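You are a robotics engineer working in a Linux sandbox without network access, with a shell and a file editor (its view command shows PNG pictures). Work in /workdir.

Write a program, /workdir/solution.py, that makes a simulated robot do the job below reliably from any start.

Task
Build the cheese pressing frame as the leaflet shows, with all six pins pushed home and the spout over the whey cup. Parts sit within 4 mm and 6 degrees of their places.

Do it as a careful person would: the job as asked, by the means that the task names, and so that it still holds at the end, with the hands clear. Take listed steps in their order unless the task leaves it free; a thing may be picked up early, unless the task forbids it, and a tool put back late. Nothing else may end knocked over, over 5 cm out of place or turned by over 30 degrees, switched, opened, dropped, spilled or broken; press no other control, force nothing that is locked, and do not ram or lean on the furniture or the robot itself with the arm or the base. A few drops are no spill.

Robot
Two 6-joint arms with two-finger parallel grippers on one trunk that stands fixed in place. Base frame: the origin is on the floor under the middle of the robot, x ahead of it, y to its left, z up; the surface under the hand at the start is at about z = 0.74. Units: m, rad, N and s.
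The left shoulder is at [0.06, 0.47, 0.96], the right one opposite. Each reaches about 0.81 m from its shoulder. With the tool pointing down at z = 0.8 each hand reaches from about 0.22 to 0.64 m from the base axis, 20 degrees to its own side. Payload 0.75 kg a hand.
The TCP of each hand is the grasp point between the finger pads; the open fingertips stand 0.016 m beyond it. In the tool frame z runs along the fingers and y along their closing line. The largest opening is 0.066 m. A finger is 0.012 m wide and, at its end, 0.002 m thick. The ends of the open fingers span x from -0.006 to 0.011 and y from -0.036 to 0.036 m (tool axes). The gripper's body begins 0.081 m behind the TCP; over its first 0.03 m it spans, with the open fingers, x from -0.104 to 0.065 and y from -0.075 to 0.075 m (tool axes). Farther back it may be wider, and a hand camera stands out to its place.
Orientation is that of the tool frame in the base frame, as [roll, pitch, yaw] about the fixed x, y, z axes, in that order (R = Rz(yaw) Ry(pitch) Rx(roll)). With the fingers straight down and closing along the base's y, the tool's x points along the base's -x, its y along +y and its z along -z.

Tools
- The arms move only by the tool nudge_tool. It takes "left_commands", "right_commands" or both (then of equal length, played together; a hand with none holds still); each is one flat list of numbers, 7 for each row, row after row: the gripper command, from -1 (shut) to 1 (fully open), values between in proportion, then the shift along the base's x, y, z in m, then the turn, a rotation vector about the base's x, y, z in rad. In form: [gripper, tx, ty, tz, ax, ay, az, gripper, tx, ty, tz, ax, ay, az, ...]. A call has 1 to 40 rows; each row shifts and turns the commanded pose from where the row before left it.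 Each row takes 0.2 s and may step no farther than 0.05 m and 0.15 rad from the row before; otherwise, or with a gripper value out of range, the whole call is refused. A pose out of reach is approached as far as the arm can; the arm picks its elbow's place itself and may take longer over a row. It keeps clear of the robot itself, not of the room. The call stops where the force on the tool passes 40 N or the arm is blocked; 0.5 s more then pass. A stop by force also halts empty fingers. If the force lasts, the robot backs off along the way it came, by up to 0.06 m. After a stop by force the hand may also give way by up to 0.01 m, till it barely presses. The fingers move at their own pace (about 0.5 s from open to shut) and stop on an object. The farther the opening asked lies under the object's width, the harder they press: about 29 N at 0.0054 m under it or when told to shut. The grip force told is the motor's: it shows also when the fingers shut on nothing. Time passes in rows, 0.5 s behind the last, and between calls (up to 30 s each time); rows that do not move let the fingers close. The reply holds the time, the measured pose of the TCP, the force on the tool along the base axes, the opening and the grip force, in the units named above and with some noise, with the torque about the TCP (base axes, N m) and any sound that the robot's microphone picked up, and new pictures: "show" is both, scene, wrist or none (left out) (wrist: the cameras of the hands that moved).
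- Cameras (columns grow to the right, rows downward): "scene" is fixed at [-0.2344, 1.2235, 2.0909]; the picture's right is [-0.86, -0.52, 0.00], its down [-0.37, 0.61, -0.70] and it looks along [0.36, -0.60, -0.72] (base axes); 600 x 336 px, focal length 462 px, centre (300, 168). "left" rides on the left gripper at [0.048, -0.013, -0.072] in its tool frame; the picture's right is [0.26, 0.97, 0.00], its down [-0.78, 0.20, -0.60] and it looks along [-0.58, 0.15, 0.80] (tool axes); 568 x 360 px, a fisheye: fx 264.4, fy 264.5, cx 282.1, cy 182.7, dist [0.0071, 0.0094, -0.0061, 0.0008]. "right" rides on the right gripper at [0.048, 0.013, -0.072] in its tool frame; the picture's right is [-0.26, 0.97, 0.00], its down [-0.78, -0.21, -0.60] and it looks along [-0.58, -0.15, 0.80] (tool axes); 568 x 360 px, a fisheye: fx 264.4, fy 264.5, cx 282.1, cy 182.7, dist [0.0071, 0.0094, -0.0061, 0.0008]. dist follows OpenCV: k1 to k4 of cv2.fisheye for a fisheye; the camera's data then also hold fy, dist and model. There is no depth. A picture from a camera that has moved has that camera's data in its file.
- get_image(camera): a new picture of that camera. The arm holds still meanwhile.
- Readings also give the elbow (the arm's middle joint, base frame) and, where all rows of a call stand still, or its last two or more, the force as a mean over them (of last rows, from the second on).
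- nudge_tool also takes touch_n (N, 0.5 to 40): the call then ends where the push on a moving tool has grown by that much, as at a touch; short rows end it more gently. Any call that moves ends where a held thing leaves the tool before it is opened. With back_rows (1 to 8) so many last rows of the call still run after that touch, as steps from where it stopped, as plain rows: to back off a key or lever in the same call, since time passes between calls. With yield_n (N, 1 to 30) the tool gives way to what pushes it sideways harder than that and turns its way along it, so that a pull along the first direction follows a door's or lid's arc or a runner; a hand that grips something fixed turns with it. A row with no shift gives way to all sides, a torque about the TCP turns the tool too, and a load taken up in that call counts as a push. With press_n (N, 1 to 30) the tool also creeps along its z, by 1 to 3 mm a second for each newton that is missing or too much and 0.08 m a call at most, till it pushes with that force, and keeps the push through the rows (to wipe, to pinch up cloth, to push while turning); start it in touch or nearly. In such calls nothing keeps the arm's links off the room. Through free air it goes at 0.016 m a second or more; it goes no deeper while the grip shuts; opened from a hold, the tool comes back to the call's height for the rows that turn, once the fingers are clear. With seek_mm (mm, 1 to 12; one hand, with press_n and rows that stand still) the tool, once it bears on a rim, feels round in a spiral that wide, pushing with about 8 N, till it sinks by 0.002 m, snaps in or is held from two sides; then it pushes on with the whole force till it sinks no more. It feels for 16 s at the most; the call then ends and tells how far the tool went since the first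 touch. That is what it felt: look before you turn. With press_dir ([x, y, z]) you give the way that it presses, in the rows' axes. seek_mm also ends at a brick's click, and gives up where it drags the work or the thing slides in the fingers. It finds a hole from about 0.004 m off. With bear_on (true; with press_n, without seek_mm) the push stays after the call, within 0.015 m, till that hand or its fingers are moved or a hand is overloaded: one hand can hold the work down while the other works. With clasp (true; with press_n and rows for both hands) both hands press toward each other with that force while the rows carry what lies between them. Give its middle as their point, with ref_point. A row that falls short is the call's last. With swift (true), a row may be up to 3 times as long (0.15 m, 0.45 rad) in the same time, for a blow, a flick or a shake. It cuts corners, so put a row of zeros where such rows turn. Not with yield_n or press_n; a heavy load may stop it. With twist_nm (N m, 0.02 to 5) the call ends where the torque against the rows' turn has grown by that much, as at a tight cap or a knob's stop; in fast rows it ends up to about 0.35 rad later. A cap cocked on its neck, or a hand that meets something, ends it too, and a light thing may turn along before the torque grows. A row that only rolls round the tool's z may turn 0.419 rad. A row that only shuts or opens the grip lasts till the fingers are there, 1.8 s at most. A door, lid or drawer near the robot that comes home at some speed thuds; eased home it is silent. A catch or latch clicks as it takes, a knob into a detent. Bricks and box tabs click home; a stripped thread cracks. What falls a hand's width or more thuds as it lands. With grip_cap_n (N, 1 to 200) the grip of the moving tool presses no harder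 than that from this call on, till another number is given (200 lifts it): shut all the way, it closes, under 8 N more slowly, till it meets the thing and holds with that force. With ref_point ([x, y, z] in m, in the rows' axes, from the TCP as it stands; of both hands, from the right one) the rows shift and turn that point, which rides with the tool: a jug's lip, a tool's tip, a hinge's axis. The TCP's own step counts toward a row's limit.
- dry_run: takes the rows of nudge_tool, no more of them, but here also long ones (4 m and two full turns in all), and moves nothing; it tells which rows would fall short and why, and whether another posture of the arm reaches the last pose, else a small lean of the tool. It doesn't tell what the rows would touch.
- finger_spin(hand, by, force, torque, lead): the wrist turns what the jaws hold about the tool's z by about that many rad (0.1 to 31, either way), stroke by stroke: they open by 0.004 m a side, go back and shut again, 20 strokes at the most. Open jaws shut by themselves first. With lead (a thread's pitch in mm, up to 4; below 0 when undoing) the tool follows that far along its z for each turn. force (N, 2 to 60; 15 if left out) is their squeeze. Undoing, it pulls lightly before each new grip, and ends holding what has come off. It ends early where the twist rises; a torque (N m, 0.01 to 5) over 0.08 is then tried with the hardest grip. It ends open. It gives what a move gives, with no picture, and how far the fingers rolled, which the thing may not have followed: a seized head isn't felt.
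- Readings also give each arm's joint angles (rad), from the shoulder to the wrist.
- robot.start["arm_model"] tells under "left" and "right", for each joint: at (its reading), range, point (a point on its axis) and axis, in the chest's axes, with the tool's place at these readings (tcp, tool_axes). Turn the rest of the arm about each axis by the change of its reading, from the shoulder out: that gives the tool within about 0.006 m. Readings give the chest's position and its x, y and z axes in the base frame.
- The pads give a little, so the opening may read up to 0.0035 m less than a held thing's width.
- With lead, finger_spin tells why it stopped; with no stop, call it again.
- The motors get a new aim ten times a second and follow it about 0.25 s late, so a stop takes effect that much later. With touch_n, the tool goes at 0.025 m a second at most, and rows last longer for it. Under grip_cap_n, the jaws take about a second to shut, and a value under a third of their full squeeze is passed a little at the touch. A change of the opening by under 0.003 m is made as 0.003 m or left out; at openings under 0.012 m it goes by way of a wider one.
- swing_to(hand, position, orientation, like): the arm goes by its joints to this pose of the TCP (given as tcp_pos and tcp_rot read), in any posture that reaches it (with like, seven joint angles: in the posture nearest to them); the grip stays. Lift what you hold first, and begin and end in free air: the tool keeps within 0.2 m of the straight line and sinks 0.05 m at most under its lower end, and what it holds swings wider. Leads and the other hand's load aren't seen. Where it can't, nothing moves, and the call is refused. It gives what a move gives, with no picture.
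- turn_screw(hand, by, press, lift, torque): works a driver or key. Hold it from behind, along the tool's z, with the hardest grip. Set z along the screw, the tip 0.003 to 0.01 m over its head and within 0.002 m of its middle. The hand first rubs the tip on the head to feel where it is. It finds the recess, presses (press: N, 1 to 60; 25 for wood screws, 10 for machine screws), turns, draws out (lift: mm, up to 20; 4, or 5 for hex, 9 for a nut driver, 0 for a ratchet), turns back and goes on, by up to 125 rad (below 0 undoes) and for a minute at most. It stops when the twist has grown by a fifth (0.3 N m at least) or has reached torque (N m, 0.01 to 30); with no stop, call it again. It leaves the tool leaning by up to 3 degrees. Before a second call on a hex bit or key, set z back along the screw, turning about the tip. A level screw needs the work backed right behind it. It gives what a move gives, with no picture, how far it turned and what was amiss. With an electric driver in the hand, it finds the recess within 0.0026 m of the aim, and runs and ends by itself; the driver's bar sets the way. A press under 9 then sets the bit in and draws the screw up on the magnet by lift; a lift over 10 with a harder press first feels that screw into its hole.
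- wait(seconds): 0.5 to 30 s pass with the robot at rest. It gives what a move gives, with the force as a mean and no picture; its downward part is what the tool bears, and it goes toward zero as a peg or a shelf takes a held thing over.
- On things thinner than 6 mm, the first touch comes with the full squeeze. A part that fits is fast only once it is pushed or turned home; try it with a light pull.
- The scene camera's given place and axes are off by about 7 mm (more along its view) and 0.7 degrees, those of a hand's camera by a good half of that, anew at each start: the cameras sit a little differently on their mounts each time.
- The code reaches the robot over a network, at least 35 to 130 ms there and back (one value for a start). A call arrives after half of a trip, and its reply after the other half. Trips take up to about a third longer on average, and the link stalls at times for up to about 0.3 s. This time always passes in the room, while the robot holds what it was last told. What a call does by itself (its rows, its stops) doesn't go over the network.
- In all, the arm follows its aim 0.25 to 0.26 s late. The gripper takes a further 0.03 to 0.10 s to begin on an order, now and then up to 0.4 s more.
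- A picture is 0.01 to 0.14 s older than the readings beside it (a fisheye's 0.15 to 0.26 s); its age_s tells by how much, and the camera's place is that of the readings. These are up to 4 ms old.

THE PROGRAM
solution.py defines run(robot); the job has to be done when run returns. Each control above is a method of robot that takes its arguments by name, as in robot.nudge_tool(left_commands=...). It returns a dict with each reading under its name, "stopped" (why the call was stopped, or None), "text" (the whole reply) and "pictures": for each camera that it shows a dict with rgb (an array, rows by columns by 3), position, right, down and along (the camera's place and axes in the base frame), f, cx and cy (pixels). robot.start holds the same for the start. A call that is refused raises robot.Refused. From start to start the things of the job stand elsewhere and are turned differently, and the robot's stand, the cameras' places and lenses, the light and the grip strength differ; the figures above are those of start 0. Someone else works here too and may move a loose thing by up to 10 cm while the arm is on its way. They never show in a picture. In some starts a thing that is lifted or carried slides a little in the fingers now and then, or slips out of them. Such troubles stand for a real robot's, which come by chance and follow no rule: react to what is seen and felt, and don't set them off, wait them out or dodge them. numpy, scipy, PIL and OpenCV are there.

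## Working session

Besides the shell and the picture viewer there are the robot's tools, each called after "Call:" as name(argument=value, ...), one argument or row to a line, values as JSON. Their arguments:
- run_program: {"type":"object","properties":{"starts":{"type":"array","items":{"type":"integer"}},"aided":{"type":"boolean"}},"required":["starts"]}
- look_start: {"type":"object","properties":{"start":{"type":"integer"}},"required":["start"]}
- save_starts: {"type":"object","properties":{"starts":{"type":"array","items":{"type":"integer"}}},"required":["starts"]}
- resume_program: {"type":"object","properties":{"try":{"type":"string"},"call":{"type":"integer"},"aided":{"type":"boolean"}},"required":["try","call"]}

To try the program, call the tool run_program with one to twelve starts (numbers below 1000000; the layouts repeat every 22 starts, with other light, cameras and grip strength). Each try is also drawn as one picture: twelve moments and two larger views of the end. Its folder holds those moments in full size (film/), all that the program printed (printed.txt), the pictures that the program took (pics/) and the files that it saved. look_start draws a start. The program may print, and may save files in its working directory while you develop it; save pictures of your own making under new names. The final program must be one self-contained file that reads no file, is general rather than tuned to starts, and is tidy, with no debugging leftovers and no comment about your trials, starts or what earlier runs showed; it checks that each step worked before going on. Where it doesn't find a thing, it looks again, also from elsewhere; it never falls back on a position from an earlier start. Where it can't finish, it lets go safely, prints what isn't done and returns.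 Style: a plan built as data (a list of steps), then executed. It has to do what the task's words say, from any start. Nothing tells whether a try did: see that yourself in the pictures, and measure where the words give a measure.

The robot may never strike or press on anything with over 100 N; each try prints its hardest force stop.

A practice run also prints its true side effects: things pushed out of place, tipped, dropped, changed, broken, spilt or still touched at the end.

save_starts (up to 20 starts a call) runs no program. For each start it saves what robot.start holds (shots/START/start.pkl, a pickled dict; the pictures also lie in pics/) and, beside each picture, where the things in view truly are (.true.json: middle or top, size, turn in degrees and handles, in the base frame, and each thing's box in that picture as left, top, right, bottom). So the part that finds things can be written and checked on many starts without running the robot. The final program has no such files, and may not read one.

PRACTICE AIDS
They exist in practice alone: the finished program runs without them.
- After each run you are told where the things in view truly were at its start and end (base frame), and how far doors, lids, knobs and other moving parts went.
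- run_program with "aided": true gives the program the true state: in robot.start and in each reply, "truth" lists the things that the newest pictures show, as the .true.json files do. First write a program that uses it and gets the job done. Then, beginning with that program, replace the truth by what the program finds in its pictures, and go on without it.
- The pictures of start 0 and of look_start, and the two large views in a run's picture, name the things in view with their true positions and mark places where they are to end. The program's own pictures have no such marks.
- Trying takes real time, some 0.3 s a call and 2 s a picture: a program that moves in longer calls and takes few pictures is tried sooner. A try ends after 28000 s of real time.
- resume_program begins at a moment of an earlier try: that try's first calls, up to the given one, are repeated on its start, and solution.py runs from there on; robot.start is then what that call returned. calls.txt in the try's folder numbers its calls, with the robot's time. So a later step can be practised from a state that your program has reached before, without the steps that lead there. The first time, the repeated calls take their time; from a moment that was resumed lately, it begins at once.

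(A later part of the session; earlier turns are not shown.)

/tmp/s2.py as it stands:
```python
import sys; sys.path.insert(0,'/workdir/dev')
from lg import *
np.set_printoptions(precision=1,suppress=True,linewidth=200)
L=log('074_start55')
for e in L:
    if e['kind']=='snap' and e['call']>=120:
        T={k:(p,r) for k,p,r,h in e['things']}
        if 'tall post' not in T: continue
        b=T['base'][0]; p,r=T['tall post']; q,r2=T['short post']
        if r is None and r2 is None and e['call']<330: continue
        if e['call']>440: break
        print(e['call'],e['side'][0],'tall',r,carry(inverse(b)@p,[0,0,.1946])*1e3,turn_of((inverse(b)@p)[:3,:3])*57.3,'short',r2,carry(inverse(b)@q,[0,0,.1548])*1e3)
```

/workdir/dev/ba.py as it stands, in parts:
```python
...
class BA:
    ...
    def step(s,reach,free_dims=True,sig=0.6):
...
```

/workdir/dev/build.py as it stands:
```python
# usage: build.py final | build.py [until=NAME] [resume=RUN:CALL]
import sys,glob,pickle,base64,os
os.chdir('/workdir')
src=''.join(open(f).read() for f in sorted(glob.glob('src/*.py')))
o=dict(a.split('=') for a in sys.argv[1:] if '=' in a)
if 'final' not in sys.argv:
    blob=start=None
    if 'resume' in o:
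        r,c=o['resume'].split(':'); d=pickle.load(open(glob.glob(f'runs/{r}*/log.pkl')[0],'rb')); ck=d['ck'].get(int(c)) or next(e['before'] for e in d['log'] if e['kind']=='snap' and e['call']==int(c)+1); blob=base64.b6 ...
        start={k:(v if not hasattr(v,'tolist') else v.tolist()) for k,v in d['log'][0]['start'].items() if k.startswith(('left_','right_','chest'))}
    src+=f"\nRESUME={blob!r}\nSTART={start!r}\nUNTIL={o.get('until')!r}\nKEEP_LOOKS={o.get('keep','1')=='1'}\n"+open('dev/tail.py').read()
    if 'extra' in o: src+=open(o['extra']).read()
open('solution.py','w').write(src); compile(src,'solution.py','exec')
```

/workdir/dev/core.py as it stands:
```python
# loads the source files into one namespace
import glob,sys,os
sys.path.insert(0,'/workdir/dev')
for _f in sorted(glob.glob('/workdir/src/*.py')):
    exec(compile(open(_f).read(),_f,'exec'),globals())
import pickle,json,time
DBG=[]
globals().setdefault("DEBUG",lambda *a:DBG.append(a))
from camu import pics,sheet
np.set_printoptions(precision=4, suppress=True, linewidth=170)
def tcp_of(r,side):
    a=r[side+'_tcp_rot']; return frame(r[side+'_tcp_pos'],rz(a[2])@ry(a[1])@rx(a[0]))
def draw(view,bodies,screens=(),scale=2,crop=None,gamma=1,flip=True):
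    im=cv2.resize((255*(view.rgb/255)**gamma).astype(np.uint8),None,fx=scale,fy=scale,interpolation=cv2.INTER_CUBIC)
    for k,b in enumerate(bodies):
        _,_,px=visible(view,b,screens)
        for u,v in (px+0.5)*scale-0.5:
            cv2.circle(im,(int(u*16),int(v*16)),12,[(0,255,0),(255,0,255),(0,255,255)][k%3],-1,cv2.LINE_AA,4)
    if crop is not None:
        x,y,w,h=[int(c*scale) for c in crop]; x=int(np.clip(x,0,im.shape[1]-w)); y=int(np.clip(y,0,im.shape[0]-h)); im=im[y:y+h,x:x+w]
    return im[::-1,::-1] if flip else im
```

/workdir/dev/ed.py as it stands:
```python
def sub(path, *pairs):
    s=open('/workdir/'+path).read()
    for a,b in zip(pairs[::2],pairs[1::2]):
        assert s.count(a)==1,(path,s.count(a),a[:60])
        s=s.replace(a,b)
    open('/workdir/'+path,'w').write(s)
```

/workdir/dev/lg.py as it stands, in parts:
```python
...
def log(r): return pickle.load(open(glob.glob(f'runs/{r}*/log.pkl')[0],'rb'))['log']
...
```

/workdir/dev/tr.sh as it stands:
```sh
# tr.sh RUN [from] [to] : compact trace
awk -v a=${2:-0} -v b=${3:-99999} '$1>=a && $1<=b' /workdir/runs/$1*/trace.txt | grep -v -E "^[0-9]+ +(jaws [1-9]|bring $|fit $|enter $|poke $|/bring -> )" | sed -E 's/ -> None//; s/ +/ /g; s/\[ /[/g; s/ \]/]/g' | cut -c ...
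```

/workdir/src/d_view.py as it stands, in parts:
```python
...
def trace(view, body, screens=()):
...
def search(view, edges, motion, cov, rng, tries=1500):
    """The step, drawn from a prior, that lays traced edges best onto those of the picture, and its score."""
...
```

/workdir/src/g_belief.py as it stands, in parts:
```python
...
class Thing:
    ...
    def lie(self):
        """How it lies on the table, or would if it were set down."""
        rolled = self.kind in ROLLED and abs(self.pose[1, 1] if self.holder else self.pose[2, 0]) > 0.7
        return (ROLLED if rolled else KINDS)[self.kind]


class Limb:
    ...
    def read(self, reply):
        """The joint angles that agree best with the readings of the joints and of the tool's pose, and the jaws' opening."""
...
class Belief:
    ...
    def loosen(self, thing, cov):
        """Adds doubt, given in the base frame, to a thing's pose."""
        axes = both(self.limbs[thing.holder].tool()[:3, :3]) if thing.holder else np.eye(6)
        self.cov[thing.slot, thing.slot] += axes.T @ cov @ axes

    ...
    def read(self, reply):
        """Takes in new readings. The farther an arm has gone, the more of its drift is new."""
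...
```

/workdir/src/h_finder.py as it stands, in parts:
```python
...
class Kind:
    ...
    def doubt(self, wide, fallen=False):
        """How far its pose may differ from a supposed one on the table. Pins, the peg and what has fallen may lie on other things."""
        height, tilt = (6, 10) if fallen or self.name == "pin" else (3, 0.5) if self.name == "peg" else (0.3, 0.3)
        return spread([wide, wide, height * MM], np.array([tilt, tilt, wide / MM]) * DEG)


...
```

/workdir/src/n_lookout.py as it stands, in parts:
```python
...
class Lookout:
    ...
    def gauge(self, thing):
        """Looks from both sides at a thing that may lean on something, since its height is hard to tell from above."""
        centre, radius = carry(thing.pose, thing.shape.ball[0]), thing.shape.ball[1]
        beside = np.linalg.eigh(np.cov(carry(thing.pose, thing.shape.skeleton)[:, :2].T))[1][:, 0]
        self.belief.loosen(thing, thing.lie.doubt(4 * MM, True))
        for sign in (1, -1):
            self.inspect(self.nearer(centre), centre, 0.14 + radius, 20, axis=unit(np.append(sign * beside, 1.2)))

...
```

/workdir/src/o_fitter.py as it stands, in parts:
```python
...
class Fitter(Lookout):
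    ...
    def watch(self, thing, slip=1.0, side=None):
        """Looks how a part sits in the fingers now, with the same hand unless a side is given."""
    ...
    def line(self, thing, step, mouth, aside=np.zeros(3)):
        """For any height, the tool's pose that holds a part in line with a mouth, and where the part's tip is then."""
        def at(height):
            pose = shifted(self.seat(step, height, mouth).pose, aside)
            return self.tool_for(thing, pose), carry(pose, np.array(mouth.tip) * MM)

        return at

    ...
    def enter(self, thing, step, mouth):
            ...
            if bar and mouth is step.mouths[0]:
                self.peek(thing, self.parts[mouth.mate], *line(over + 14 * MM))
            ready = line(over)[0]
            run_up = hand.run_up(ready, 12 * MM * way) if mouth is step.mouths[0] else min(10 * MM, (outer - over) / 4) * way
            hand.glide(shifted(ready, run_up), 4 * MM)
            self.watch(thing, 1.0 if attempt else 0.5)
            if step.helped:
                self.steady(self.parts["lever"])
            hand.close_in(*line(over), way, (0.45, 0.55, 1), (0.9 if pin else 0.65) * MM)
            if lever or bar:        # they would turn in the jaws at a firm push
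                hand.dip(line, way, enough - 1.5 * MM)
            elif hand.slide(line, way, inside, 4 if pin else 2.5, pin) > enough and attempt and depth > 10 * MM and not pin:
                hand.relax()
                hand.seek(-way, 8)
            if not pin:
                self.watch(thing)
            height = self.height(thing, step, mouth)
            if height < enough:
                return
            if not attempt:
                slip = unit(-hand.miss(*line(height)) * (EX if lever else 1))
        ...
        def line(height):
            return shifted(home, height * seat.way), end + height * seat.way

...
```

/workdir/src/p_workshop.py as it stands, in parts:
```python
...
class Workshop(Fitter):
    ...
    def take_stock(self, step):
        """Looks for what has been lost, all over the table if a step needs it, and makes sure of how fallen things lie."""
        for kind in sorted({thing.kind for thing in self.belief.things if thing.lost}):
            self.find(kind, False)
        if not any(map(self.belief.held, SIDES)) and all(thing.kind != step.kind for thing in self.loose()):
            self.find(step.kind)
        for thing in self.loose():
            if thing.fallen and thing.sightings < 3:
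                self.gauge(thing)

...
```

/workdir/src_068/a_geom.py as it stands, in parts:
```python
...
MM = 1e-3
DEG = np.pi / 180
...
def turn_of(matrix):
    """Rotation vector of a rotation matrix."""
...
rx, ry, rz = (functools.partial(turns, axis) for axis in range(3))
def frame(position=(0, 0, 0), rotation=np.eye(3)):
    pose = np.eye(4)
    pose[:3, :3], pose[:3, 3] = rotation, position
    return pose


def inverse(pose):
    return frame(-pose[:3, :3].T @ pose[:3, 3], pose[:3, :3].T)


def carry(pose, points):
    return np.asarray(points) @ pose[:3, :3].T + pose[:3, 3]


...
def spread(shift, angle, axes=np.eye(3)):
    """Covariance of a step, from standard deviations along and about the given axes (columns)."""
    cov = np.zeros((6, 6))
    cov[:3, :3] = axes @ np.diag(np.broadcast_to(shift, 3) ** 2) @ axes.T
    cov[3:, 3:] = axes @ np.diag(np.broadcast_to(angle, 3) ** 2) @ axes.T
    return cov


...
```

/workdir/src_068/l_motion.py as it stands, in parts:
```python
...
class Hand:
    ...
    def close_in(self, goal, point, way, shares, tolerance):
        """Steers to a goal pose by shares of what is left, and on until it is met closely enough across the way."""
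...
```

```bash
cd /workdir && bash dev/tr.sh 075_start55 336 500 | cut -c1-130 | grep -v "glide err" 
```

```text
336 travel_to err[-0.2 0.5 -1.6 -0. -0.1 0.2]
337 look l 10 held:True dtool [-0.5 0.1 0.3] dheld [-0.1 0. 0.1 0. -0. 0.]
340 look l 9 held:True dtool [0.2 -0.3 -0.2] dheld [-0. 0. 0.1 -0. -0. -0.]
342 look l 7 held:True dtool [0.6 0. -0.6] dheld [-0.1 0. 0. -0. 0. 0.]
344 look l 10 held:True dtool [-0.8 0.1 0.4] dheld [0.1 -0. -0. 0. -0. -0.]
345 steer err[-0.4 -0.5 0.6 0.1 -0.1 0.]
346 steer err[0.3 -0.2 0.4 0. -0.3 0.]
347 steer err[-0.1 0.2 -0. 0.1 -0.2 -0.]
347 dip 
348 steer err[0.1 0.1 0.6 0.1 -0.3 0.]
349 steer err[0.1 -0. 0.3 0.1 -0.3 0.1]
350 steer err[0.1 0.1 -0.4 0.1 -0.3 0.2]
351 steer err[0. -0.1 1.9 0. -0.4 0.1]
352 steer err[0.2 -0.6 2.4 0.1 -0.3 0.1]
353 look l 11 held:True dtool [0.3 0.2 0.4] dheld [-1.6 -0.1 2.5 0.2 -7.8 -0.2]
357 look l 11 held:True dtool [-0.7 0.5 -0.1] dheld [-0.1 0. 0.3 -0. -0.5 -0.]
359 look l 8 held:True dtool [0.7 -0.2 -0.7] dheld [0. -0. -0.2 0. 0.1 -0.]
361 look l 10 held:True dtool [-0.3 -0. 0.5] dheld [0. -0. -0.1 0.1 0. 0.1]
362 steer err[0.8 -1.4 0.2 0.3 0.1 -0.2]
363 steer err[-0.7 0.2 0.1 0.3 -0. -0.3]
364 steer err[0. 0.1 0.2 -0. -0.3 -0.3]
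364 dip 
365 steer err[0.1 0.2 -0.1 -0. -0.4 -0.3]
366 steer err[0.1 0.1 0.2 -0.1 -0.4 -0.3]
367 steer err[0.2 0. 0.6 -0.1 -0.5 -0.4]
368 steer err[0.1 0. 0.9 -0.2 -0.5 -0.4]
369 look l 11 held:True dtool [0.2 0.3 0.5] dheld [0. -0.1 -0. 0.2 0. 0.1]
370 push 0.4N err[-0.3 0.3 0.1 0.1 -0.3 -0.1]
370 slide 60.0m -> 60.2m 
372 look l 12 held:True dtool [-0.4 -0.3 -0.2] dheld [-0. 0. 0. 0. -0. 0.]
373 steer err[-0.2 -0.9 0.3 0.1 -0.4 0.2]
374 steer err[-1.3 -1.2 0.7 -0.2 -0.2 0.]
375 steer err[1.1 0.9 -0.4 -0.2 -0.2 -0.]
376 steer err[0.9 1.2 -1.1 -0.2 -0.1 0.1]
377 steer err[-0.9 -0.4 -1.2 -0.2 0. 0.]
378 steer err[-0.7 -0.1 -1.4 -0.1 -0. 0.]
378 dip 
379 steer err[-0.9 -0.5 0.9 -0.2 -0.1 -0.3]
380 steer err[-0.6 -1.2 2.1 -0.5 -0.3 -0.3]
381 steer err[-0.6 -1.4 3.9 -0.5 -0.3 -0.4]
382 look l 12 held:True dtool [-0. 0.8 0.6] dheld [0.3 0. -0.3 -0.1 1. 0.1]
385 look l 11 held:True dtool [-0. -0.3 -0.2] dheld [0. 0. -0.1 -0. 0.2 0.]
386 steer err[0.3 -0.5 3.2 -0.1 0.1 -0.]
387 steer err[-0. 0. 1. -0.1 -0.1 -0.1]
388 steer err[0.1 -0.3 0.4 -0.3 -0.4 -0.2]
388 dip 
389 steer err[-0.2 -0.5 0.3 -0.3 -0.2 -0.2]
390 steer err[0.2 -1.2 0.3 -0.5 -0.3 -0.1]
391 steer err[0.3 -1. 0. -0.6 -0.4 -0.4]
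392 steer err[0.8 -1.3 1. -0.6 -0.4 -0.3]
393 look l 12 held:True dtool [-1.1 0.1 0.1] dheld [0.9 0. -1.5 -0. 4.2 0.1]
396 look l 12 held:True dtool [0.5 -0.2 0.] dheld [0.1 -0. -0.2 0.1 0.6 0.]
397 steer err[1.5 -0.5 1.1 -0.4 0.3 0.6]
398 steer err[0.3 0.7 0.7 -0.3 0.5 0.7]
399 steer err[-0.6 -0.5 0.1 -0.3 0.5 0.5]
400 steer err[-0.2 -0.5 0.1 -0.4 0.3 0.4]
400 dip 
401 steer err[0.2 -0.2 0.8 -0.4 0.2 0.4]
402 steer err[0.4 -0.9 2.8 -0.6 0.2 0.4]
403 steer err[0.3 -0.6 3. -0.7 0.1 0.4]
404 steer err[0.5 -0.6 2.1 -0.8 -0. 0.3]
405 steer err[0.2 -0.6 2.7 -0.9 -0.1 0.3]
406 look l 12 held:True dtool [0.3 0.4 -0.] dheld [0.7 0. -1.8 -0.1 4.9 0.]
409 look l 10 held:True dtool [0.3 -0.1 -0.1] dheld [-0. 0. -0.1 -0.1 0.3 -0.]
410 steer err[-0. -0.6 0.5 0.1 0.6 -0.3]
411 steer err[0.3 -0.5 0.1 0.1 0.5 -0.3]
412 steer err[-0. -0.9 1.8 0.1 0.5 -0.4]
413 steer err[-0.9 1.1 -2.8 0.4 0.7 -0.5]
414 steer err[-0.5 0.6 -1.4 0.3 0.6 -0.5]
414 dip 
415 steer err[0.9 -0.9 2.7 0.1 0.5 -0.6]
416 steer err[1.4 -0.9 2. 0. 0.4 -0.5]
417 steer err[1.4 -1.1 2.5 0. 0.3 -0.5]
418 steer err[1.7 -1.2 3.1 -0.1 0.2 -0.5]
419 steer err[1.7 -1.4 5. -0.2 0.2 -0.4]
420 look l 11 held:True dtool [-0.8 0. 0.6] dheld [0.7 -0. -1.5 -0. 4. -0.1]
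422 /enter !! Setback('the guide bar does not go in')
422 /fit !! Setback('the guide bar does not go in')
422 SETBACK the guide bar does not go in
423 jaws 0.0m 37.2
423 ==== STEP guide bar call 423
423 next_move guide bar -> move guide bar 1.7 via [44. 53. 74.] 
423 put guide bar [44. 53. 74.]
425 travel_to err[1.2 -2.3 -0.4 0.2 0. -0.]
426 look l 1 held:True dtool [0. 0. 0.] dheld [-0. -0. 0.1 0. -0. -0.1]
428 push 0.7N err[0.8 0. 0.3 0. -0.2 0.]
432 look l 1 dtool [0. -0.1 0.2]
432 ==== STEP guide bar call 432
432 next_move guide bar -> move guide bar 0.1 
432 take guide bar left c0.0+0.1 w38 gap58 z[0 -21 -98] x[0 -98 21] at[0 27 18]
433 travel_to err[0.1 -1.6 -0.9 -0.2 0.2 -0.1]
435 look l 1 dtool [0. -0. 0.1]
438 look l 1 dtool [0.1 0.1 0.]
440 steer err[-0.9 -2.2 -0.3 -0.2 -0.1 -0.1]
441 steer err[-0.7 0.7 0. -0.3 -0.1 -0.1]
442 jaws 0.0m 37.2
444 look l 1 held:True dtool [0. -0. -0.] dheld [0.3 0.1 0.1 -0.6 -0.1 -0.4]
446 travel_to err[-0.3 1.3 -0.3 0.1 0.4 -0.1]
447 look l 10 held:True dtool [-0. 0.1 0.4] dheld [0. 0.1 0.1 -0.1 -0.1 0.]
450 look l 9 held:True dtool [0.1 -0.6 -0.1] dheld [0. -0. -0.1 0. 0.1 0.]
452 look l 8 held:True dtool [1.1 -0.1 0.2] dheld [-0.1 0. 0.1 -0.1 -0. -0.]
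454 look l 10 held:True dtool [-0.7 0. 0.5] dheld [0.1 0. -0. -0. -0. -0.]
455 steer err[0.4 -0.4 -0.2 -0.1 -0.2 0.1]
456 steer err[-0.4 -1. 0.4 -0. -0.2 0.]
457 steer err[-0.6 -0.3 -0.3 0. -0.2 -0.1]
458 steer err[-0.6 -0.2 -0.6 0.1 -0.2 -0.1]
458 dip 
459 steer err[0.7 1.3 0. 0.1 -0.2 -0.1]
460 steer err[0.4 1.1 -1. 0.1 -0.2 -0.]
461 steer err[0.3 1.3 -0.1 0.1 -0.2 0.]
462 steer err[0.5 1.1 2.4 0. -0.3 0.]
463 steer err[0.7 0.9 1.5 -0. -0.3 0.1]
464 look l 11 held:True dtool [0.1 0.1 0.2] dheld [-2. 0. 2.7 -0. -8.7 0.]
468 look l 11 held:True dtool [0.2 -0. 0.1] dheld [-0.1 0. 0.1 -0. -0.3 0.]
470 look l 8 held:True dtool [0.6 -0. -0.5] dheld [0. -0. -0.1 0. 0.1 0.]
472 look l 10 held:True dtool [-0.5 0.1 0.1] dheld [-0. -0. -0.1 0.1 0. 0.]
473 steer err[-0.1 -0.7 1.3 0.4 0.3 -0.1]
474 steer err[0.5 -0.4 1.8 0.3 -0. -0.1]
475 steer err[-1. -0. -1.6 0.3 -0. -0.2]
476 steer err[0.5 1.2 -2.6 0.2 -0.1 -0.2]
477 steer err[0.1 0. -1.7 0.2 0.1 0.]
477 dip 
478 steer err[0.3 -0.4 0.5 0.3 0.3 -0.]
479 steer err[0.6 -0.7 2.6 0.3 0.3 -0.]
480 steer err[0.3 -0.3 0.6 0.4 0.2 0.1]
481 look l 10 held:True dtool [0. 0.1 -0.] dheld [0. -0. -0. 0.1 0. 0.]
482 push 0.4N err[-0.4 -0.6 0.7 0.2 -0.3 -0.1]
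482 slide 60.0m -> 60.9m 
484 look l 12 held:True dtool [-0. 0.1 0.3] dheld [-0. -0. 0. 0. -0. 0.]
485 steer err[-0.3 -0.2 1.4 0.4 -0.1 -0.]
486 steer err[0.3 -0.5 -0.6 0.5 0. -0.2]
487 steer err[-1.1 0.5 -2. 0.6 0.3 -0.2]
488 steer err[-0.3 0.3 -1.5 0.4 0.1 -0.2]
488 dip 
489 steer err[-0.4 -0.3 1.5 0.4 0. -0.4]
490 steer err[-0.6 -0.5 0.3 0.5 0.3 -0.4]
491 steer err[-0.2 -0.6 -0.8 0.7 0.5 -0.4]
492 look l 12 held:True dtool [-0.2 0.4 0.4] dheld [0.1 0. -0. -0. 0.2 0.]
493 push 0.4N err[-0.3 1.7 -1.8 0. 0.2 0.1]
494 push 1.5N err[-0.9 0.4 1.6 -0.3 0.2 -0.2]
494 slide -1.0m -> 1.2m 
496 look l 12 held:True dtool [0.3 -0. -0.2] dheld [0.2 0.1 -0.2 -0.1 0.5 0.1]
499 look l 12 dtool [-0.1 -0.2 -0.1]
499 review -> True off[-0.8 -0.5 0.5] rot[-0.9 0.3 -0.5] h0.5
```

```bash
cd /workdir && sed -i "s/074_start55/075_start55/; s/e\['call'\]>440/e['call']>540/" /tmp/s2.py && python /tmp/s2.py | cut -c1-130; python dev/lg.py 075_start55 340 342 353 464 s=1.6 c=2
```

```text
334 l tall None [  1.5  86.7 216.4] [-0.4  0.2  0.3] short None [  2.  -86.6 174.7]
337 l tall None [  1.5  86.7 216.4] [-0.4  0.2  0.4] short None [  2.1 -86.6 174.7]
340 l tall True [  0.5  86.  216.7] [-0.2 -0.1  0.2] short None [  2.1 -86.6 174.7]
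342 l tall True [ -0.2  85.9 216.5] [-0.2 -0.3  0.3] short None [  2.  -86.6 174.7]
344 l tall None [ -0.3  85.9 216.5] [-0.2 -0.3  0.3] short None [  2.1 -86.6 174.7]
353 l tall True [ -0.7  85.4 215.9] [-0.  -0.4  0.3] short None [  2.1 -86.6 174.7]
357 l tall True [ -0.   86.  216.7] [-0.2 -0.2  0.2] short None [  2.1 -86.6 174.7]
359 l tall True [ -0.5  85.8 216.6] [-0.2 -0.4  0.3] short None [  2.1 -86.6 174.7]
361 l tall None [ -0.5  85.8 216.6] [-0.2 -0.3  0.3] short None [  2.1 -86.6 174.7]
369 l tall True [ -0.5  85.5 216.2] [-0.1 -0.3  0.4] short None [  2.1 -86.6 174.7]
372 l tall True [ -0.3  85.4 216.3] [-0.1 -0.3  0.4] short None [  2.1 -86.6 174.7]
382 l tall True [ -0.1  85.  216.3] [-0.  -0.2  0.5] short None [  2.2 -86.7 174.7]
385 l tall True [  0.1  84.2 216.3] [ 0.2 -0.1  0.6] short None [  2.2 -86.7 174.7]
393 l tall True [  1.3  83.5 216.6] [0.4 0.3 0.5] short None [  2.2 -86.7 174.7]
396 l tall True [  3.   83.7 216.6] [0.4 0.8 0.5] short None [  2.2 -86.7 174.7]
406 l tall True [  3.3  82.6 216.9] [0.7 0.9 0.5] short None [  2.2 -86.7 174.7]
409 l tall True [  2.4  83.7 217. ] [0.3 0.6 0.3] short None [  2.2 -86.7 174.7]
420 l tall True [  3.6  82.8 217. ] [0.6 1.  0.3] short None [  2.2 -86.7 174.7]
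426 l tall None [  3.6  82.8 217. ] [0.6 1.  0.3] short None [  2.2 -86.7 174.7]
432 l tall None [  3.6  82.8 217. ] [0.6 1.  0.3] short None [  2.2 -86.7 174.7]
435 l tall None [  3.6  82.8 217. ] [0.6 1.  0.3] short None [  2.2 -86.7 174.7]
438 l tall None [  3.6  82.8 217. ] [0.6 1.  0.3] short None [  2.2 -86.7 174.7]
444 l tall None [  3.6  82.8 217. ] [0.6 1.  0.3] short None [  2.2 -86.7 174.7]
447 l tall None [  3.6  82.8 217. ] [0.6 1.  0.3] short None [  2.2 -86.7 174.7]
450 l tall True [  0.5  83.8 217.2] [0.3 0.1 0.1] short None [  2.2 -86.7 174.7]
452 l tall True [ -0.2  83.9 216.9] [ 0.2 -0.1  0.1] short None [  2.2 -86.7 174.7]
454 l tall None [ -0.3  84.  216.9] [ 0.2 -0.1  0.1] short None [  2.2 -86.7 174.7]
464 l tall True [ -0.4  83.7 216.6] [ 0.3 -0.1  0.1] short None [  2.2 -86.7 174.7]
468 l tall True [  0.   85.8 217.1] [-0.3 -0.   0.1] short None [  2.2 -86.7 174.7]
470 l tall True [ -0.5  85.9 217. ] [-0.3 -0.2  0. ] short None [  2.2 -86.7 174.7]
472 l tall None [ -0.5  85.9 217. ] [-0.3 -0.2  0. ] short None [  2.2 -86.7 174.7]
481 l tall None [ -0.5  85.8 217. ] [-0.3 -0.2  0. ] short None [  2.2 -86.7 174.7]
484 l tall True [ -0.6  85.6 216.7] [-0.2 -0.2 -0.1] short None [  2.2 -86.7 174.7]
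492 l tall True [ -0.4  85.1 216.5] [-0.1 -0.1  0.1] short None [  2.2 -86.7 174.7]
496 l tall True [ -0.4  84.9 216.6] [-0.1 -0.1  0.1] short None [  2.2 -86.7 174.7]
499 l tall True [ -0.7  85.1 216.7] [-0.2 -0.2  0. ] short None [  2.2 -86.7 174.7]
```

View /workdir/v/a.png

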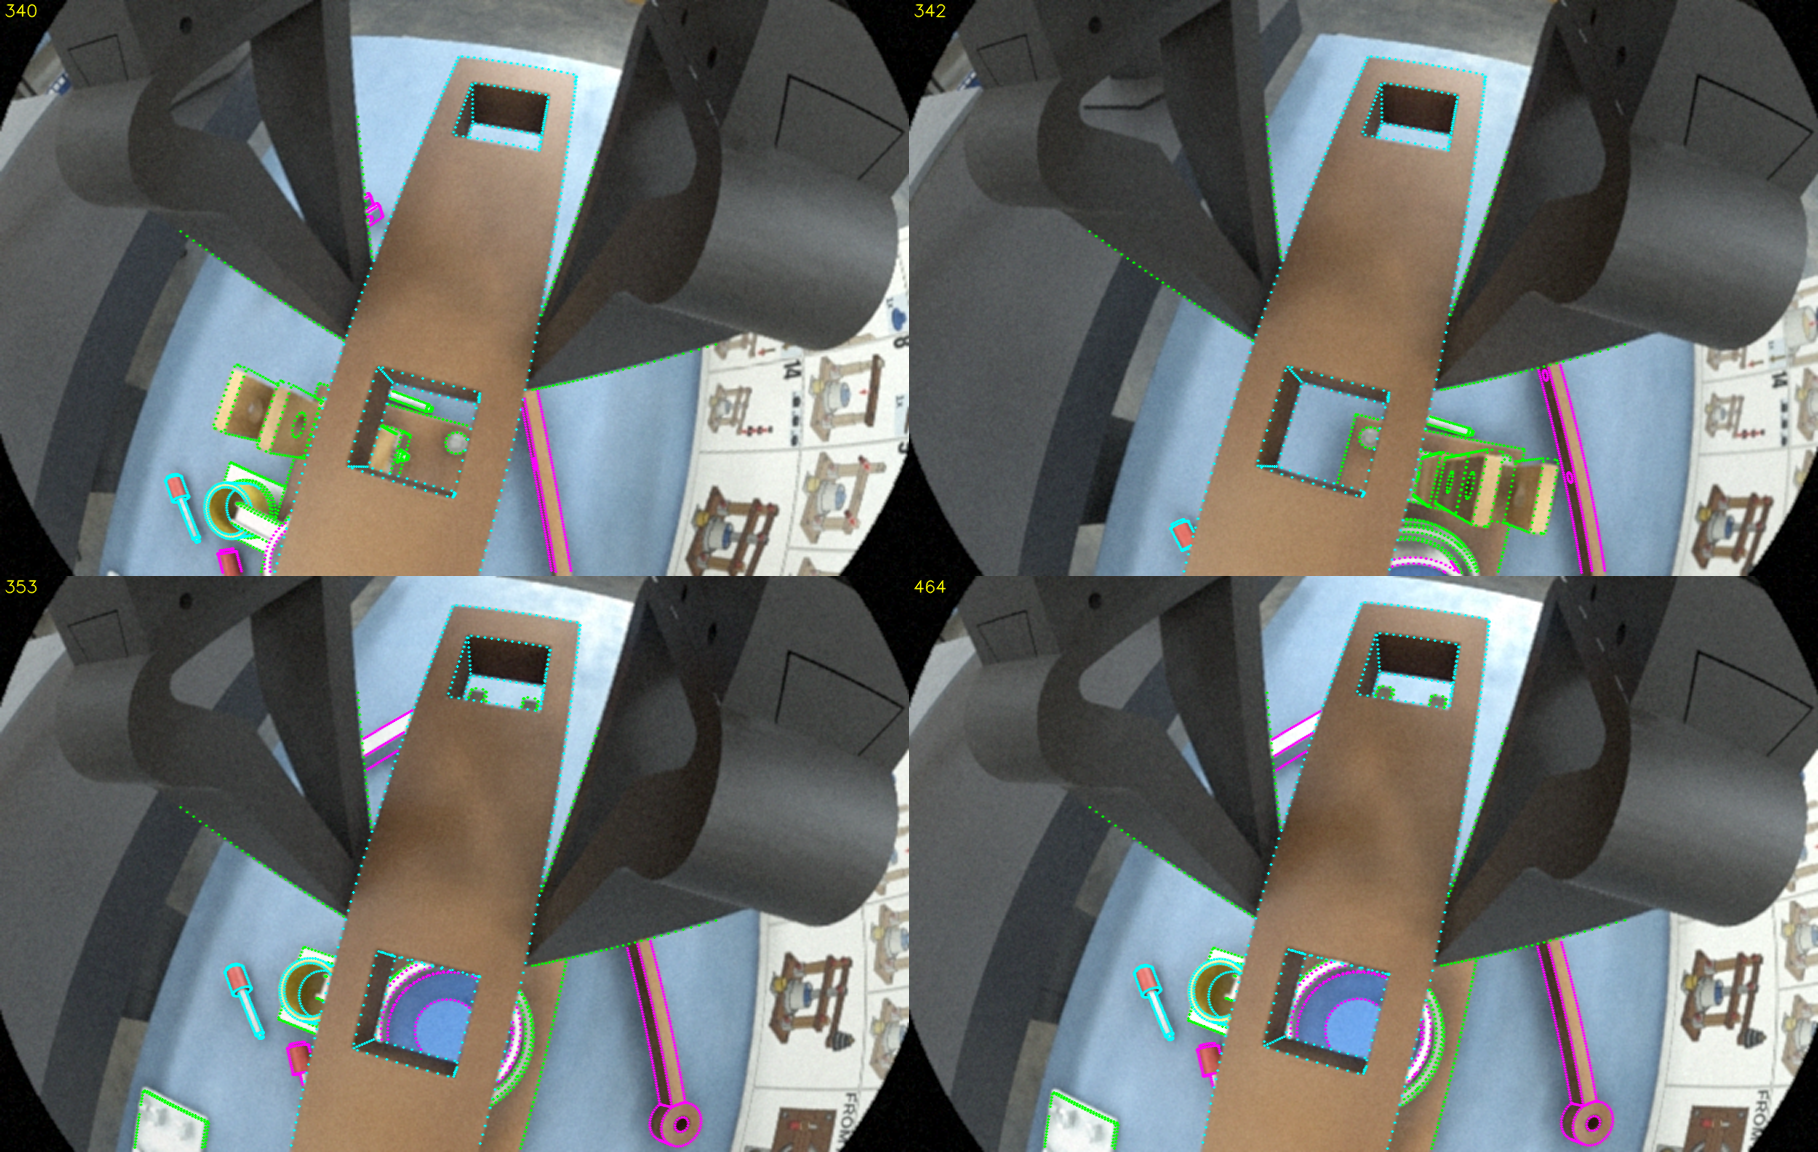

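```bash
cd /workdir && cat > /tmp/s4.py <<'EOF'
import sys; sys.path.insert(0,'/workdir/dev')
from lg import *
import re
np.set_printoptions(precision=1,suppress=True,linewidth=200)
for r in sys.argv[1:]:
    txt=open(glob.glob(f'runs/{r}*/trace.txt')[0]).read()
    m=re.search(r'==== STEP guide bar call (\d+)',txt); n=re.search(r'==== STEP right bar pin call (\d+)',txt)
    a,b=int(m.group(1)),int(n.group(1)) if n else 99999
    L=log(r); print(r)
    for e in L:
        if e['kind']=='snap' and a<e['call']<=min(b,a+180):
            T={k:(p,s,h) for k,p,s,h in e['things']}
            if 'guide bar' in T and T['guide bar'][2]:
                bar=T['guide bar'][0]
                if bar[1,1]<0: bar=bar@frame(rotation=rz(np.pi))
                post=T['tall post'][0]; sp=T['short post'][0]
                hole=carry(bar,[0,.085,.0002]); h2=carry(bar,[0,-.085,.0002])
                d=(carry(inverse(post),hole)-[0,0,.1946])*1e3; d2=(carry(inverse(sp),h2)-[0,0,.1548])*1e3
                if post[1,1]<0: d[:2]*=-1
                if sp[1,1]<0: d2[:2]*=-1
                if d[2]<2 and abs(d[0])<10: print('  ',e['call'],'tall',T['tall post'][1],d,'short',T['short post'][1],d2,'rot',turn_of(bar[:3,:3])*57.3, 'sp', carry(inverse(T['base'][0])@sp,[0,0,.1548])*1e3)
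    del L
EOF
python /tmp/s4.py 075_start55 074_start54 073_start52 073_start53 068_start69 067_start66 065_start63 067_start57
```

```text
075_start55
   369 tall True [-0.5  0.3 -5.1] short None [-2.   2.8 34.9] rot [ 0.5 -0.6 -0. ] sp [  2.1 -86.6 174.7]
   372 tall True [  0.5  -1.2 -27.8] short None [ 1.   0.9 11.8] rot [ 0.7 -0.4  0.5] sp [  2.1 -86.6 174.7]
   382 tall True [  0.7  -2.5 -43.9] short None [-0.8 -0.8  0.6] rot [-1.  -0.3 -0.3] sp [  2.2 -86.7 174.7]
   385 tall True [ -0.2  -0.3 -28.8] short None [-0.5  0.8 10.9] rot [0.6 0.3 0.1] sp [  2.2 -86.7 174.7]
   393 tall True [  0.5  -1.6 -52. ] short None [ 0.  -0.6  2.4] rot [-4.3 -0.6 -0.3] sp [  2.2 -86.7 174.7]
   396 tall True [  0.1  -0.3 -31.6] short None [1.8 0.3 9.7] rot [ 0.2  0.3 -0.1] sp [  2.2 -86.7 174.7]
   406 tall True [  0.2  -1.3 -55. ] short None [ 0.7 -0.7  2.6] rot [-5.2  0.1 -0.5] sp [  2.2 -86.7 174.7]
   409 tall True [  0.3  -0.5 -28.7] short None [-0.7  0.2 11.2] rot [ 0.8  0.4 -0.8] sp [  2.2 -86.7 174.7]
   420 tall True [  0.5  -1.3 -50.2] short None [ 0.3 -0.9  2.5] rot [-3.5  0.1 -0.8] sp [  2.2 -86.7 174.7]
   464 tall True [0.7 1.4 1.9] short None [ 1.4  4.3 15.6] rot [ 9.5 -0.3  0.6] sp [  2.2 -86.7 174.7]
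   481 tall None [-0.1 -1.  -5.7] short None [-0.1  1.9 33.1] rot [1.1 0.  0.5] sp [  2.2 -86.7 174.7]
   484 tall True [  0.3  -3.2 -26.3] short None [-0.1 -0.9 13.1] rot [ 0.9 -0.3  0.3] sp [  2.2 -86.7 174.7]
   492 tall True [  0.7  -1.9 -44.3] short None [-0.4 -0.2 -5.9] rot [ 1.1  0.4 -0.1] sp [  2.2 -86.7 174.7]
   496 tall True [ -0.3  -1.2 -80.3] short None [ -1.3  -0.1 -37.7] rot [-0.2  0.4 -0.2] sp [  2.2 -86.7 174.7]
074_start54
   344 tall None [  -1.4  264.7 -187.9] short None [  -5.7  264.9 -149.7] rot [-0.3 -0.2 -2.5] sp [ -0.3 -86.4 175.1]
   359 tall True [ 0.  -0.5 -7.6] short None [-0.3  0.7 32.7] rot [-0.1 -0.   0.5] sp [ -0.3 -86.4 175.1]
   362 tall True [ -0.7  -0.7 -28.6] short None [ 0.1  0.5 11.2] rot [0.1 0.4 0.8] sp [ -0.3 -86.4 175.1]
   371 tall True [ -0.9  -1.  -48.1] short None [ 0.   0.1 -8.9] rot [0.3 0.9 1. ] sp [ -0.3 -86.4 175.1]
   375 tall True [ -0.6  -0.4 -79. ] short None [ -0.4   0.3 -38.1] rot [-0.2 -0.5  0.7] sp [ -0.3 -86.4 175.1]
073_start52
   396 tall None [ 0.   0.9 -0.8] short None [-1.1  1.3 21.7] rot [ 6.   0.5 -0.3] sp [ -0.3 -85.6 175.3]
   411 tall True [-0.5  0.  -7.3] short None [-0.6  0.5 31.3] rot [ 0.5  0.6 -0.1] sp [ -0.8 -85.7 175.3]
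   414 tall True [ -0.8   0.7 -27.7] short None [-0.3  1.3 12.1] rot [0.2 0.3 0.1] sp [ -0.8 -85.7 175.3]
   425 tall True [  0.2   0.1 -47.4] short None [-0.2  0.5 -7.3] rot [ 0.1  0.4 -0.2] sp [ -0.7 -85.7 175.3]
   430 tall True [  0.5  -1.5 -79.4] short None [ -0.1  -1.1 -38.5] rot [-0.2 -0.3 -0.4] sp [ -0.6 -85.7 175.3]
073_start53
   421 tall True [-0.6  0.7 -5.7] short None [ 0.4  0.2 33.5] rot [0.6 0.3 0.9] sp [ -0.  -85.4 175.1]
   424 tall True [ -0.8   0.3 -29.4] short None [-1.   0.1 10.5] rot [0.4 0.2 0.5] sp [ -0.  -85.4 175.1]
   432 tall True [ -0.4   0.5 -47.5] short None [-0.2  0.  -8. ] rot [0.6 0.3 0.6] sp [ -0.  -85.4 175.1]
   436 tall True [ -0.1  -0.3 -80. ] short None [ -1.4  -0.9 -38.5] rot [-0.1  0.4 -0. ] sp [  0.  -85.4 175.1]
068_start69
   377 tall None [  -0.3  250.5 -187.7] short None [ -21.1  253.2 -149.2] rot [ 0.3  0.7 -8.1] sp [  0.9 -85.7 175.5]
   394 tall None [ 0.6 -0.3  1.3] short None [ 0.5  2.5 17.2] rot [8.2 0.  0.1] sp [  1.  -85.8 175.5]
   447 tall True [-0.   0.2 -6. ] short None [ 0.8  0.  33.6] rot [ 0.2 -0.1  0.4] sp [  1.  -85.8 175.5]
   450 tall True [ -0.2  -0.1 -25.4] short None [-0.5 -0.6 15. ] rot [ 0.   0.3 -0.1] sp [  1.  -85.8 175.5]
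   459 tall True [  0.5  -1.  -55.6] short None [-0.5 -0.7 -2.1] rot [-4.3 -0.9 -0.5] sp [  1.  -85.8 175.5]
   462 tall True [  0.1   1.2 -28.2] short None [ 0.8  1.4 12.6] rot [ 0.   0.2 -0.3] sp [  1.  -85.8 175.5]
   470 tall True [  0.2   0.7 -48.4] short None [ 0.7  0.6 -6.7] rot [-0.2  0.1 -0.3] sp [  1.  -85.8 175.5]
   474 tall True [ -0.7   0.5 -80.7] short None [ -0.8   0.2 -39. ] rot [-0.2  0.6 -0.3] sp [  1.  -85.8 175.5]
067_start66
   509 tall True [-0.6  1.9 -5.6] short None [ 1.3  1.5 33.6] rot [0.5 0.2 0.2] sp [ -0.8 -85.5 175.9]
   512 tall True [ -0.9   1.  -28.9] short None [ 0.   0.9 10.5] rot [0.4 0.4 0.1] sp [ -0.8 -85.5 175.9]
   524 tall True [ -0.9  -0.6 -47.3] short None [ 0.2 -0.7 -7.4] rot [0.3 0.2 0.2] sp [ -0.8 -85.5 175.9]
   528 tall True [ -0.1  -1.6 -79.8] short None [  0.2  -1.7 -39.2] rot [ 0.   0.5 -0.1] sp [ -0.7 -85.5 176. ]
065_start63
   484 tall True [ 0.1 -0.6 -7.7] short None [ 0.7 -0.3 32.3] rot [-0.2  0.1  0.5] sp [ -0.1 -86.1 175.9]
   487 tall True [ -0.1  -0.7 -29.6] short None [-0.3 -0.2 10.8] rot [-0.4  0.1  0.2] sp [ -0.1 -86.1 175.9]
   495 tall True [ -0.3  -0.6 -45.9] short None [-0.4  0.1 -6.3] rot [-0.   0.3  0.3] sp [ -0.1 -86.1 175.9]
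   500 tall True [ -0.2  -0.6 -78.9] short None [  0.3   0.2 -39.9] rot [0.2 0.3 0.5] sp [ -0.1 -86.1 175.9]
067_start57
   400 tall True [-0.6  0.8 -8.6] short None [-1.4  0.6 31.3] rot [0.1 0.  0.1] sp [  0.2 -85.8 175.8]
   403 tall True [ -0.2   0.4 -27.4] short None [-0.5  0.2 11.9] rot [ 0.4 -0.1  0.2] sp [  0.2 -85.7 175.8]
   412 tall True [  0.1   0.  -46.3] short None [ 0.1 -0.3 -5.7] rot [-0.1 -0.3  0.2] sp [  0.3 -85.7 175.8]
   419 tall True [  0.2  -1.3 -79.7] short None [  0.   -1.9 -38.3] rot [-0.3  0.1  0.1] sp [  0.3 -85.8 175.8]
```

```bash
cd /workdir && grep -n "gauge" src/*.py && sed -n 1,62p src/h_finder.py
```

```text
src/n_lookout.py:98:                self.gauge(pin)
src/n_lookout.py:100:    def gauge(self, thing):
src/p_workshop.py:109:                self.gauge(thing)


# ---------------------------------------------------------------- finding things

# Colours as warmth, greenness and lightness (logarithms; the table sets the white balance): means and spreads.
COLOURS = {
    "white": ((0.0, 0.01, 0.3), (0.14, 0.07, 0.45)), "brown": ((0.53, 0.025, -0.3), (0.24, 0.06, 0.55)),
    "pale": ((0.5, 0.1, 0.05), (0.24, 0.07, 0.3)), "cheese": ((0.4, 0.14, 0.15), (0.25, 0.1, 0.4)),
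    "blue": ((-0.8, 0.0, -0.2), (0.24, 0.08, 0.42)), "yellow": ((0.88, 0.3, -0.4), (0.35, 0.14, 0.5)),
    "dark": ((-0.02, 0.01, -0.7), (0.14, 0.06, 0.35)), "red": ((0.87, -0.32, -0.25), (0.3, 0.14, 0.45)),
}
LYING = np.array([[0, 0, 1.0], [1, 0, 0], [0, 1, 0]])


def scattered(features, count):
    """Indices of rows that lie far apart."""
    chosen, apart = [], np.full(len(features), np.inf)
    for _ in range(min(count, len(features))):
        chosen.append(int(np.argmax(apart)))
        apart = np.minimum(apart, np.linalg.norm(features - features[chosen[-1]], axis=1))
    return chosen


class Kind:
    """How a kind of thing looks, and how it lies on the table."""

    def __init__(self, name, colour, sweep, rotation=np.eye(3), count=1, coloured=lambda x, y, z: True):
        """The sweep is the range of turns on the table, in degrees, that a search has to try."""
        self.name, self.shape, self.colour, self.sweep, self.count = name, SHAPES[name], colour, sweep * DEG, count
        low, high = self.shape.bounds
        points = np.random.default_rng(0).uniform(low - 9 * MM, high + 9 * MM, (12000, 3))
        depth, painted = self.shape.distance(points), coloured(*points.T / MM)
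        core, halo = points[painted & (depth < -1.2 * MM)], points[painted & (depth > 5 * MM) & (depth < 9 * MM)]
        self.core, self.halo = core[:40], halo[scattered(halo, 80)]
        turned = self.shape.skeleton @ rotation.T
        middle = (turned.min(0) + turned.max(0)) / 2
        self.resting = frame([-middle[0], -middle[1], -turned[:, 2].min()], rotation)

    def at(self, x, y, yaw):
        return frame([x, y, TABLE], rz(yaw)) @ self.resting

    def stencil(self):
        """Some of the level edges that show from above when it lies: their points and headings."""
        eye = carry(inverse(self.resting), [0.01, 0.02, 3.0])
        points, tangents = self.shape.edges(eye)
        keep = ~self.shape.hides(eye, points + self.resting[2, :3] * 0.6 * MM)
        points, tangents = carry(self.resting, points), tangents @ self.resting[:3, :3].T
        keep &= (np.abs(tangents[:, 2]) < 0.4) & (points[:, 2] > 0.5 * MM) & (points[:, 2] < 0.07)
        points, headings = points[keep], np.arctan2(tangents[keep, 1], tangents[keep, 0])
        chosen = scattered(np.column_stack([points, 0.01 * np.cos(2 * headings), 0.01 * np.sin(2 * headings)]), 48)
        return points[chosen], headings[chosen]

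    def yaws(self):
        reach = np.linalg.norm(self.stencil[0][:, :2], axis=1).max()
        count = max(1, int(self.sweep / min(0.006 / reach, 12 * DEG)))
        return (np.arange(count) / count - 0.5) * self.sweep

    def doubt(self, wide, fallen=False):
        """How far its pose may differ from a supposed one on the table. Pins, the peg and what has fallen may lie on other things."""
        height, tilt = (6, 10) if fallen or self.name == "pin" else (3, 0.5) if self.name == "peg" else (0.3, 0.3)
        return spread([wide, wide, height * MM], np.array([tilt, tilt, wide / MM]) * DEG)
```

```bash
cd /workdir && cat > /tmp/e5.py <<'EOF'
import sys; sys.path.insert(0,'/workdir/dev')
from ed import sub
sub('src/n_lookout.py', '''    def gauge(self, thing):
        """Looks from both sides at a thing that may lean on something, since its height is hard to tell from above."""
''', '''    def gauge(self, thing, doubt=None):
        """Looks at a thing from both sides, since its height is hard to tell from above. With no doubt given, it may lean on something."""
''', '''        self.belief.loosen(thing, thing.lie.doubt(4 * MM, True))
''', '''        self.belief.loosen(thing, thing.lie.doubt(4 * MM, True) if doubt is None else doubt)
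''')
sub('src/p_workshop.py', '''        """Looks for what has been lost, all over the table if a step needs it, and makes sure of how fallen things lie."""
''', '''        """Looks for what has been lost, all over the table if a step needs it. Gauges what has fallen, and what the guide bar will hide."""
''', '''                self.gauge(thing)
''', '''                self.gauge(thing)
        if step.kind == "guide bar":
            for mouth in step.mouths[::-1]:
                self.gauge(self.parts[mouth.mate], spread(np.array([0.5, 0.5, 1.5]) * MM, 1 * DEG))
''')
sub('src/o_fitter.py', '''            hand.close_in(*line(over), way, (0.45, 0.55, 1), (0.9 if pin else 0.65) * MM)
''', '''            hand.close_in(*line(over), way, (0.45, 0.55, 1), (0.9 if pin else 0.65) * MM)
            if bar:                 # from so near, the post shows through the hole
                self.watch(thing, 0.1)
                hand.close_in(*line(over), way, (), 0.65 * MM)
''')
EOF
python /tmp/e5.py; awk 'length>140 {print FILENAME":"FNR": "length}' src/*.py; python dev/build.py resume=074_start55:321 until="guide bar"
```

```text
(no output)
```

Call:
resume_program(
  try="074_start55",
  call=321,
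  aided=false,
)

```text
start 55: the program ran to its end; ended at 782 s after 66 calls; force stops 0; side effects: none; picture: runs/076_start55/film.png
truly, at the start (base frame, m): tall post middle [0.583, 0.375, 0.753], turned 78.0 degrees; short post middle [0.522, 0.37, 0.753], turned 90.0 degrees; spouted dish middle [0.561, -0.198, 0.754], turned 6.0 degrees; baby cheese mould middle [0.681, -0.279, 0.77], turned 107.0 degrees; blue follower middle [0.376, -0.14, 0.755], turned -164.0 degrees; guide bar middle [0.451, 0.373, 0.749], turned -88.0 degrees; forked plunger middle [0.315, 0.296, 0.75], turned -127.0 degrees; press lever middle [0.557, 0.125, 0.751], turned -67.0 degrees; weight peg middle [0.447, -0.447, 0.78], turned -175.0 degrees; knobbed pin middle [0.424, 0.178, 0.748], turned -96.0 degrees; knobbed pin middle [0.274, 0.023, 0.748], turned -134.0 degrees; knobbed pin middle [0.343, -0.018, 0.748], turned -149.0 degrees; knobbed pin middle [0.26, -0.405, 0.75], turned 32.0 degrees; knobbed pin middle [0.267, -0.343, 0.756], turned -104.0 degrees; knobbed pin middle [0.389, -0.362, 0.748], turned -123.0 degrees; large iron weight middle [0.497, -0.327, 0.748], turned -112.0 degrees
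truly, at the end (base frame, m): tall post middle [0.43, 0.135, 0.857], turned 90.0 degrees; short post middle [0.43, -0.035, 0.837], turned 90.0 degrees; spouted dish middle [0.413, 0.052, 0.775], turned -92.0 degrees; baby cheese mould middle [0.431, 0.051, 0.794], turned 105.0 degrees; blue follower middle [0.432, 0.05, 0.821], turned -117.0 degrees; guide bar middle [0.431, 0.048, 0.884], turned -90.0 degrees; forked plunger middle [0.315, 0.296, 0.75], turned -127.0 degrees; press lever middle [0.557, 0.125, 0.751], turned -67.0 degrees; weight peg middle [0.447, -0.447, 0.78], turned -175.0 degrees; knobbed pin middle [0.424, 0.178, 0.748], turned -96.0 degrees; knobbed pin middle [0.274, 0.023, 0.748], turned -134.0 degrees; knobbed pin middle [0.343, -0.018, 0.748], turned -149.0 degrees; knobbed pin middle [0.422, -0.035, 0.782], turned -91.0 degrees; knobbed pin middle [0.266, -0.346, 0.756], turned -104.0 degrees; knobbed pin middle [0.422, 0.136, 0.782], turned -88.0 degrees; middling iron weight middle [0.532, -0.074, 0.748], turned -106.0 degrees
calls 387 pics 18 real 122 s, in calls 111 s; guidebar@321
```

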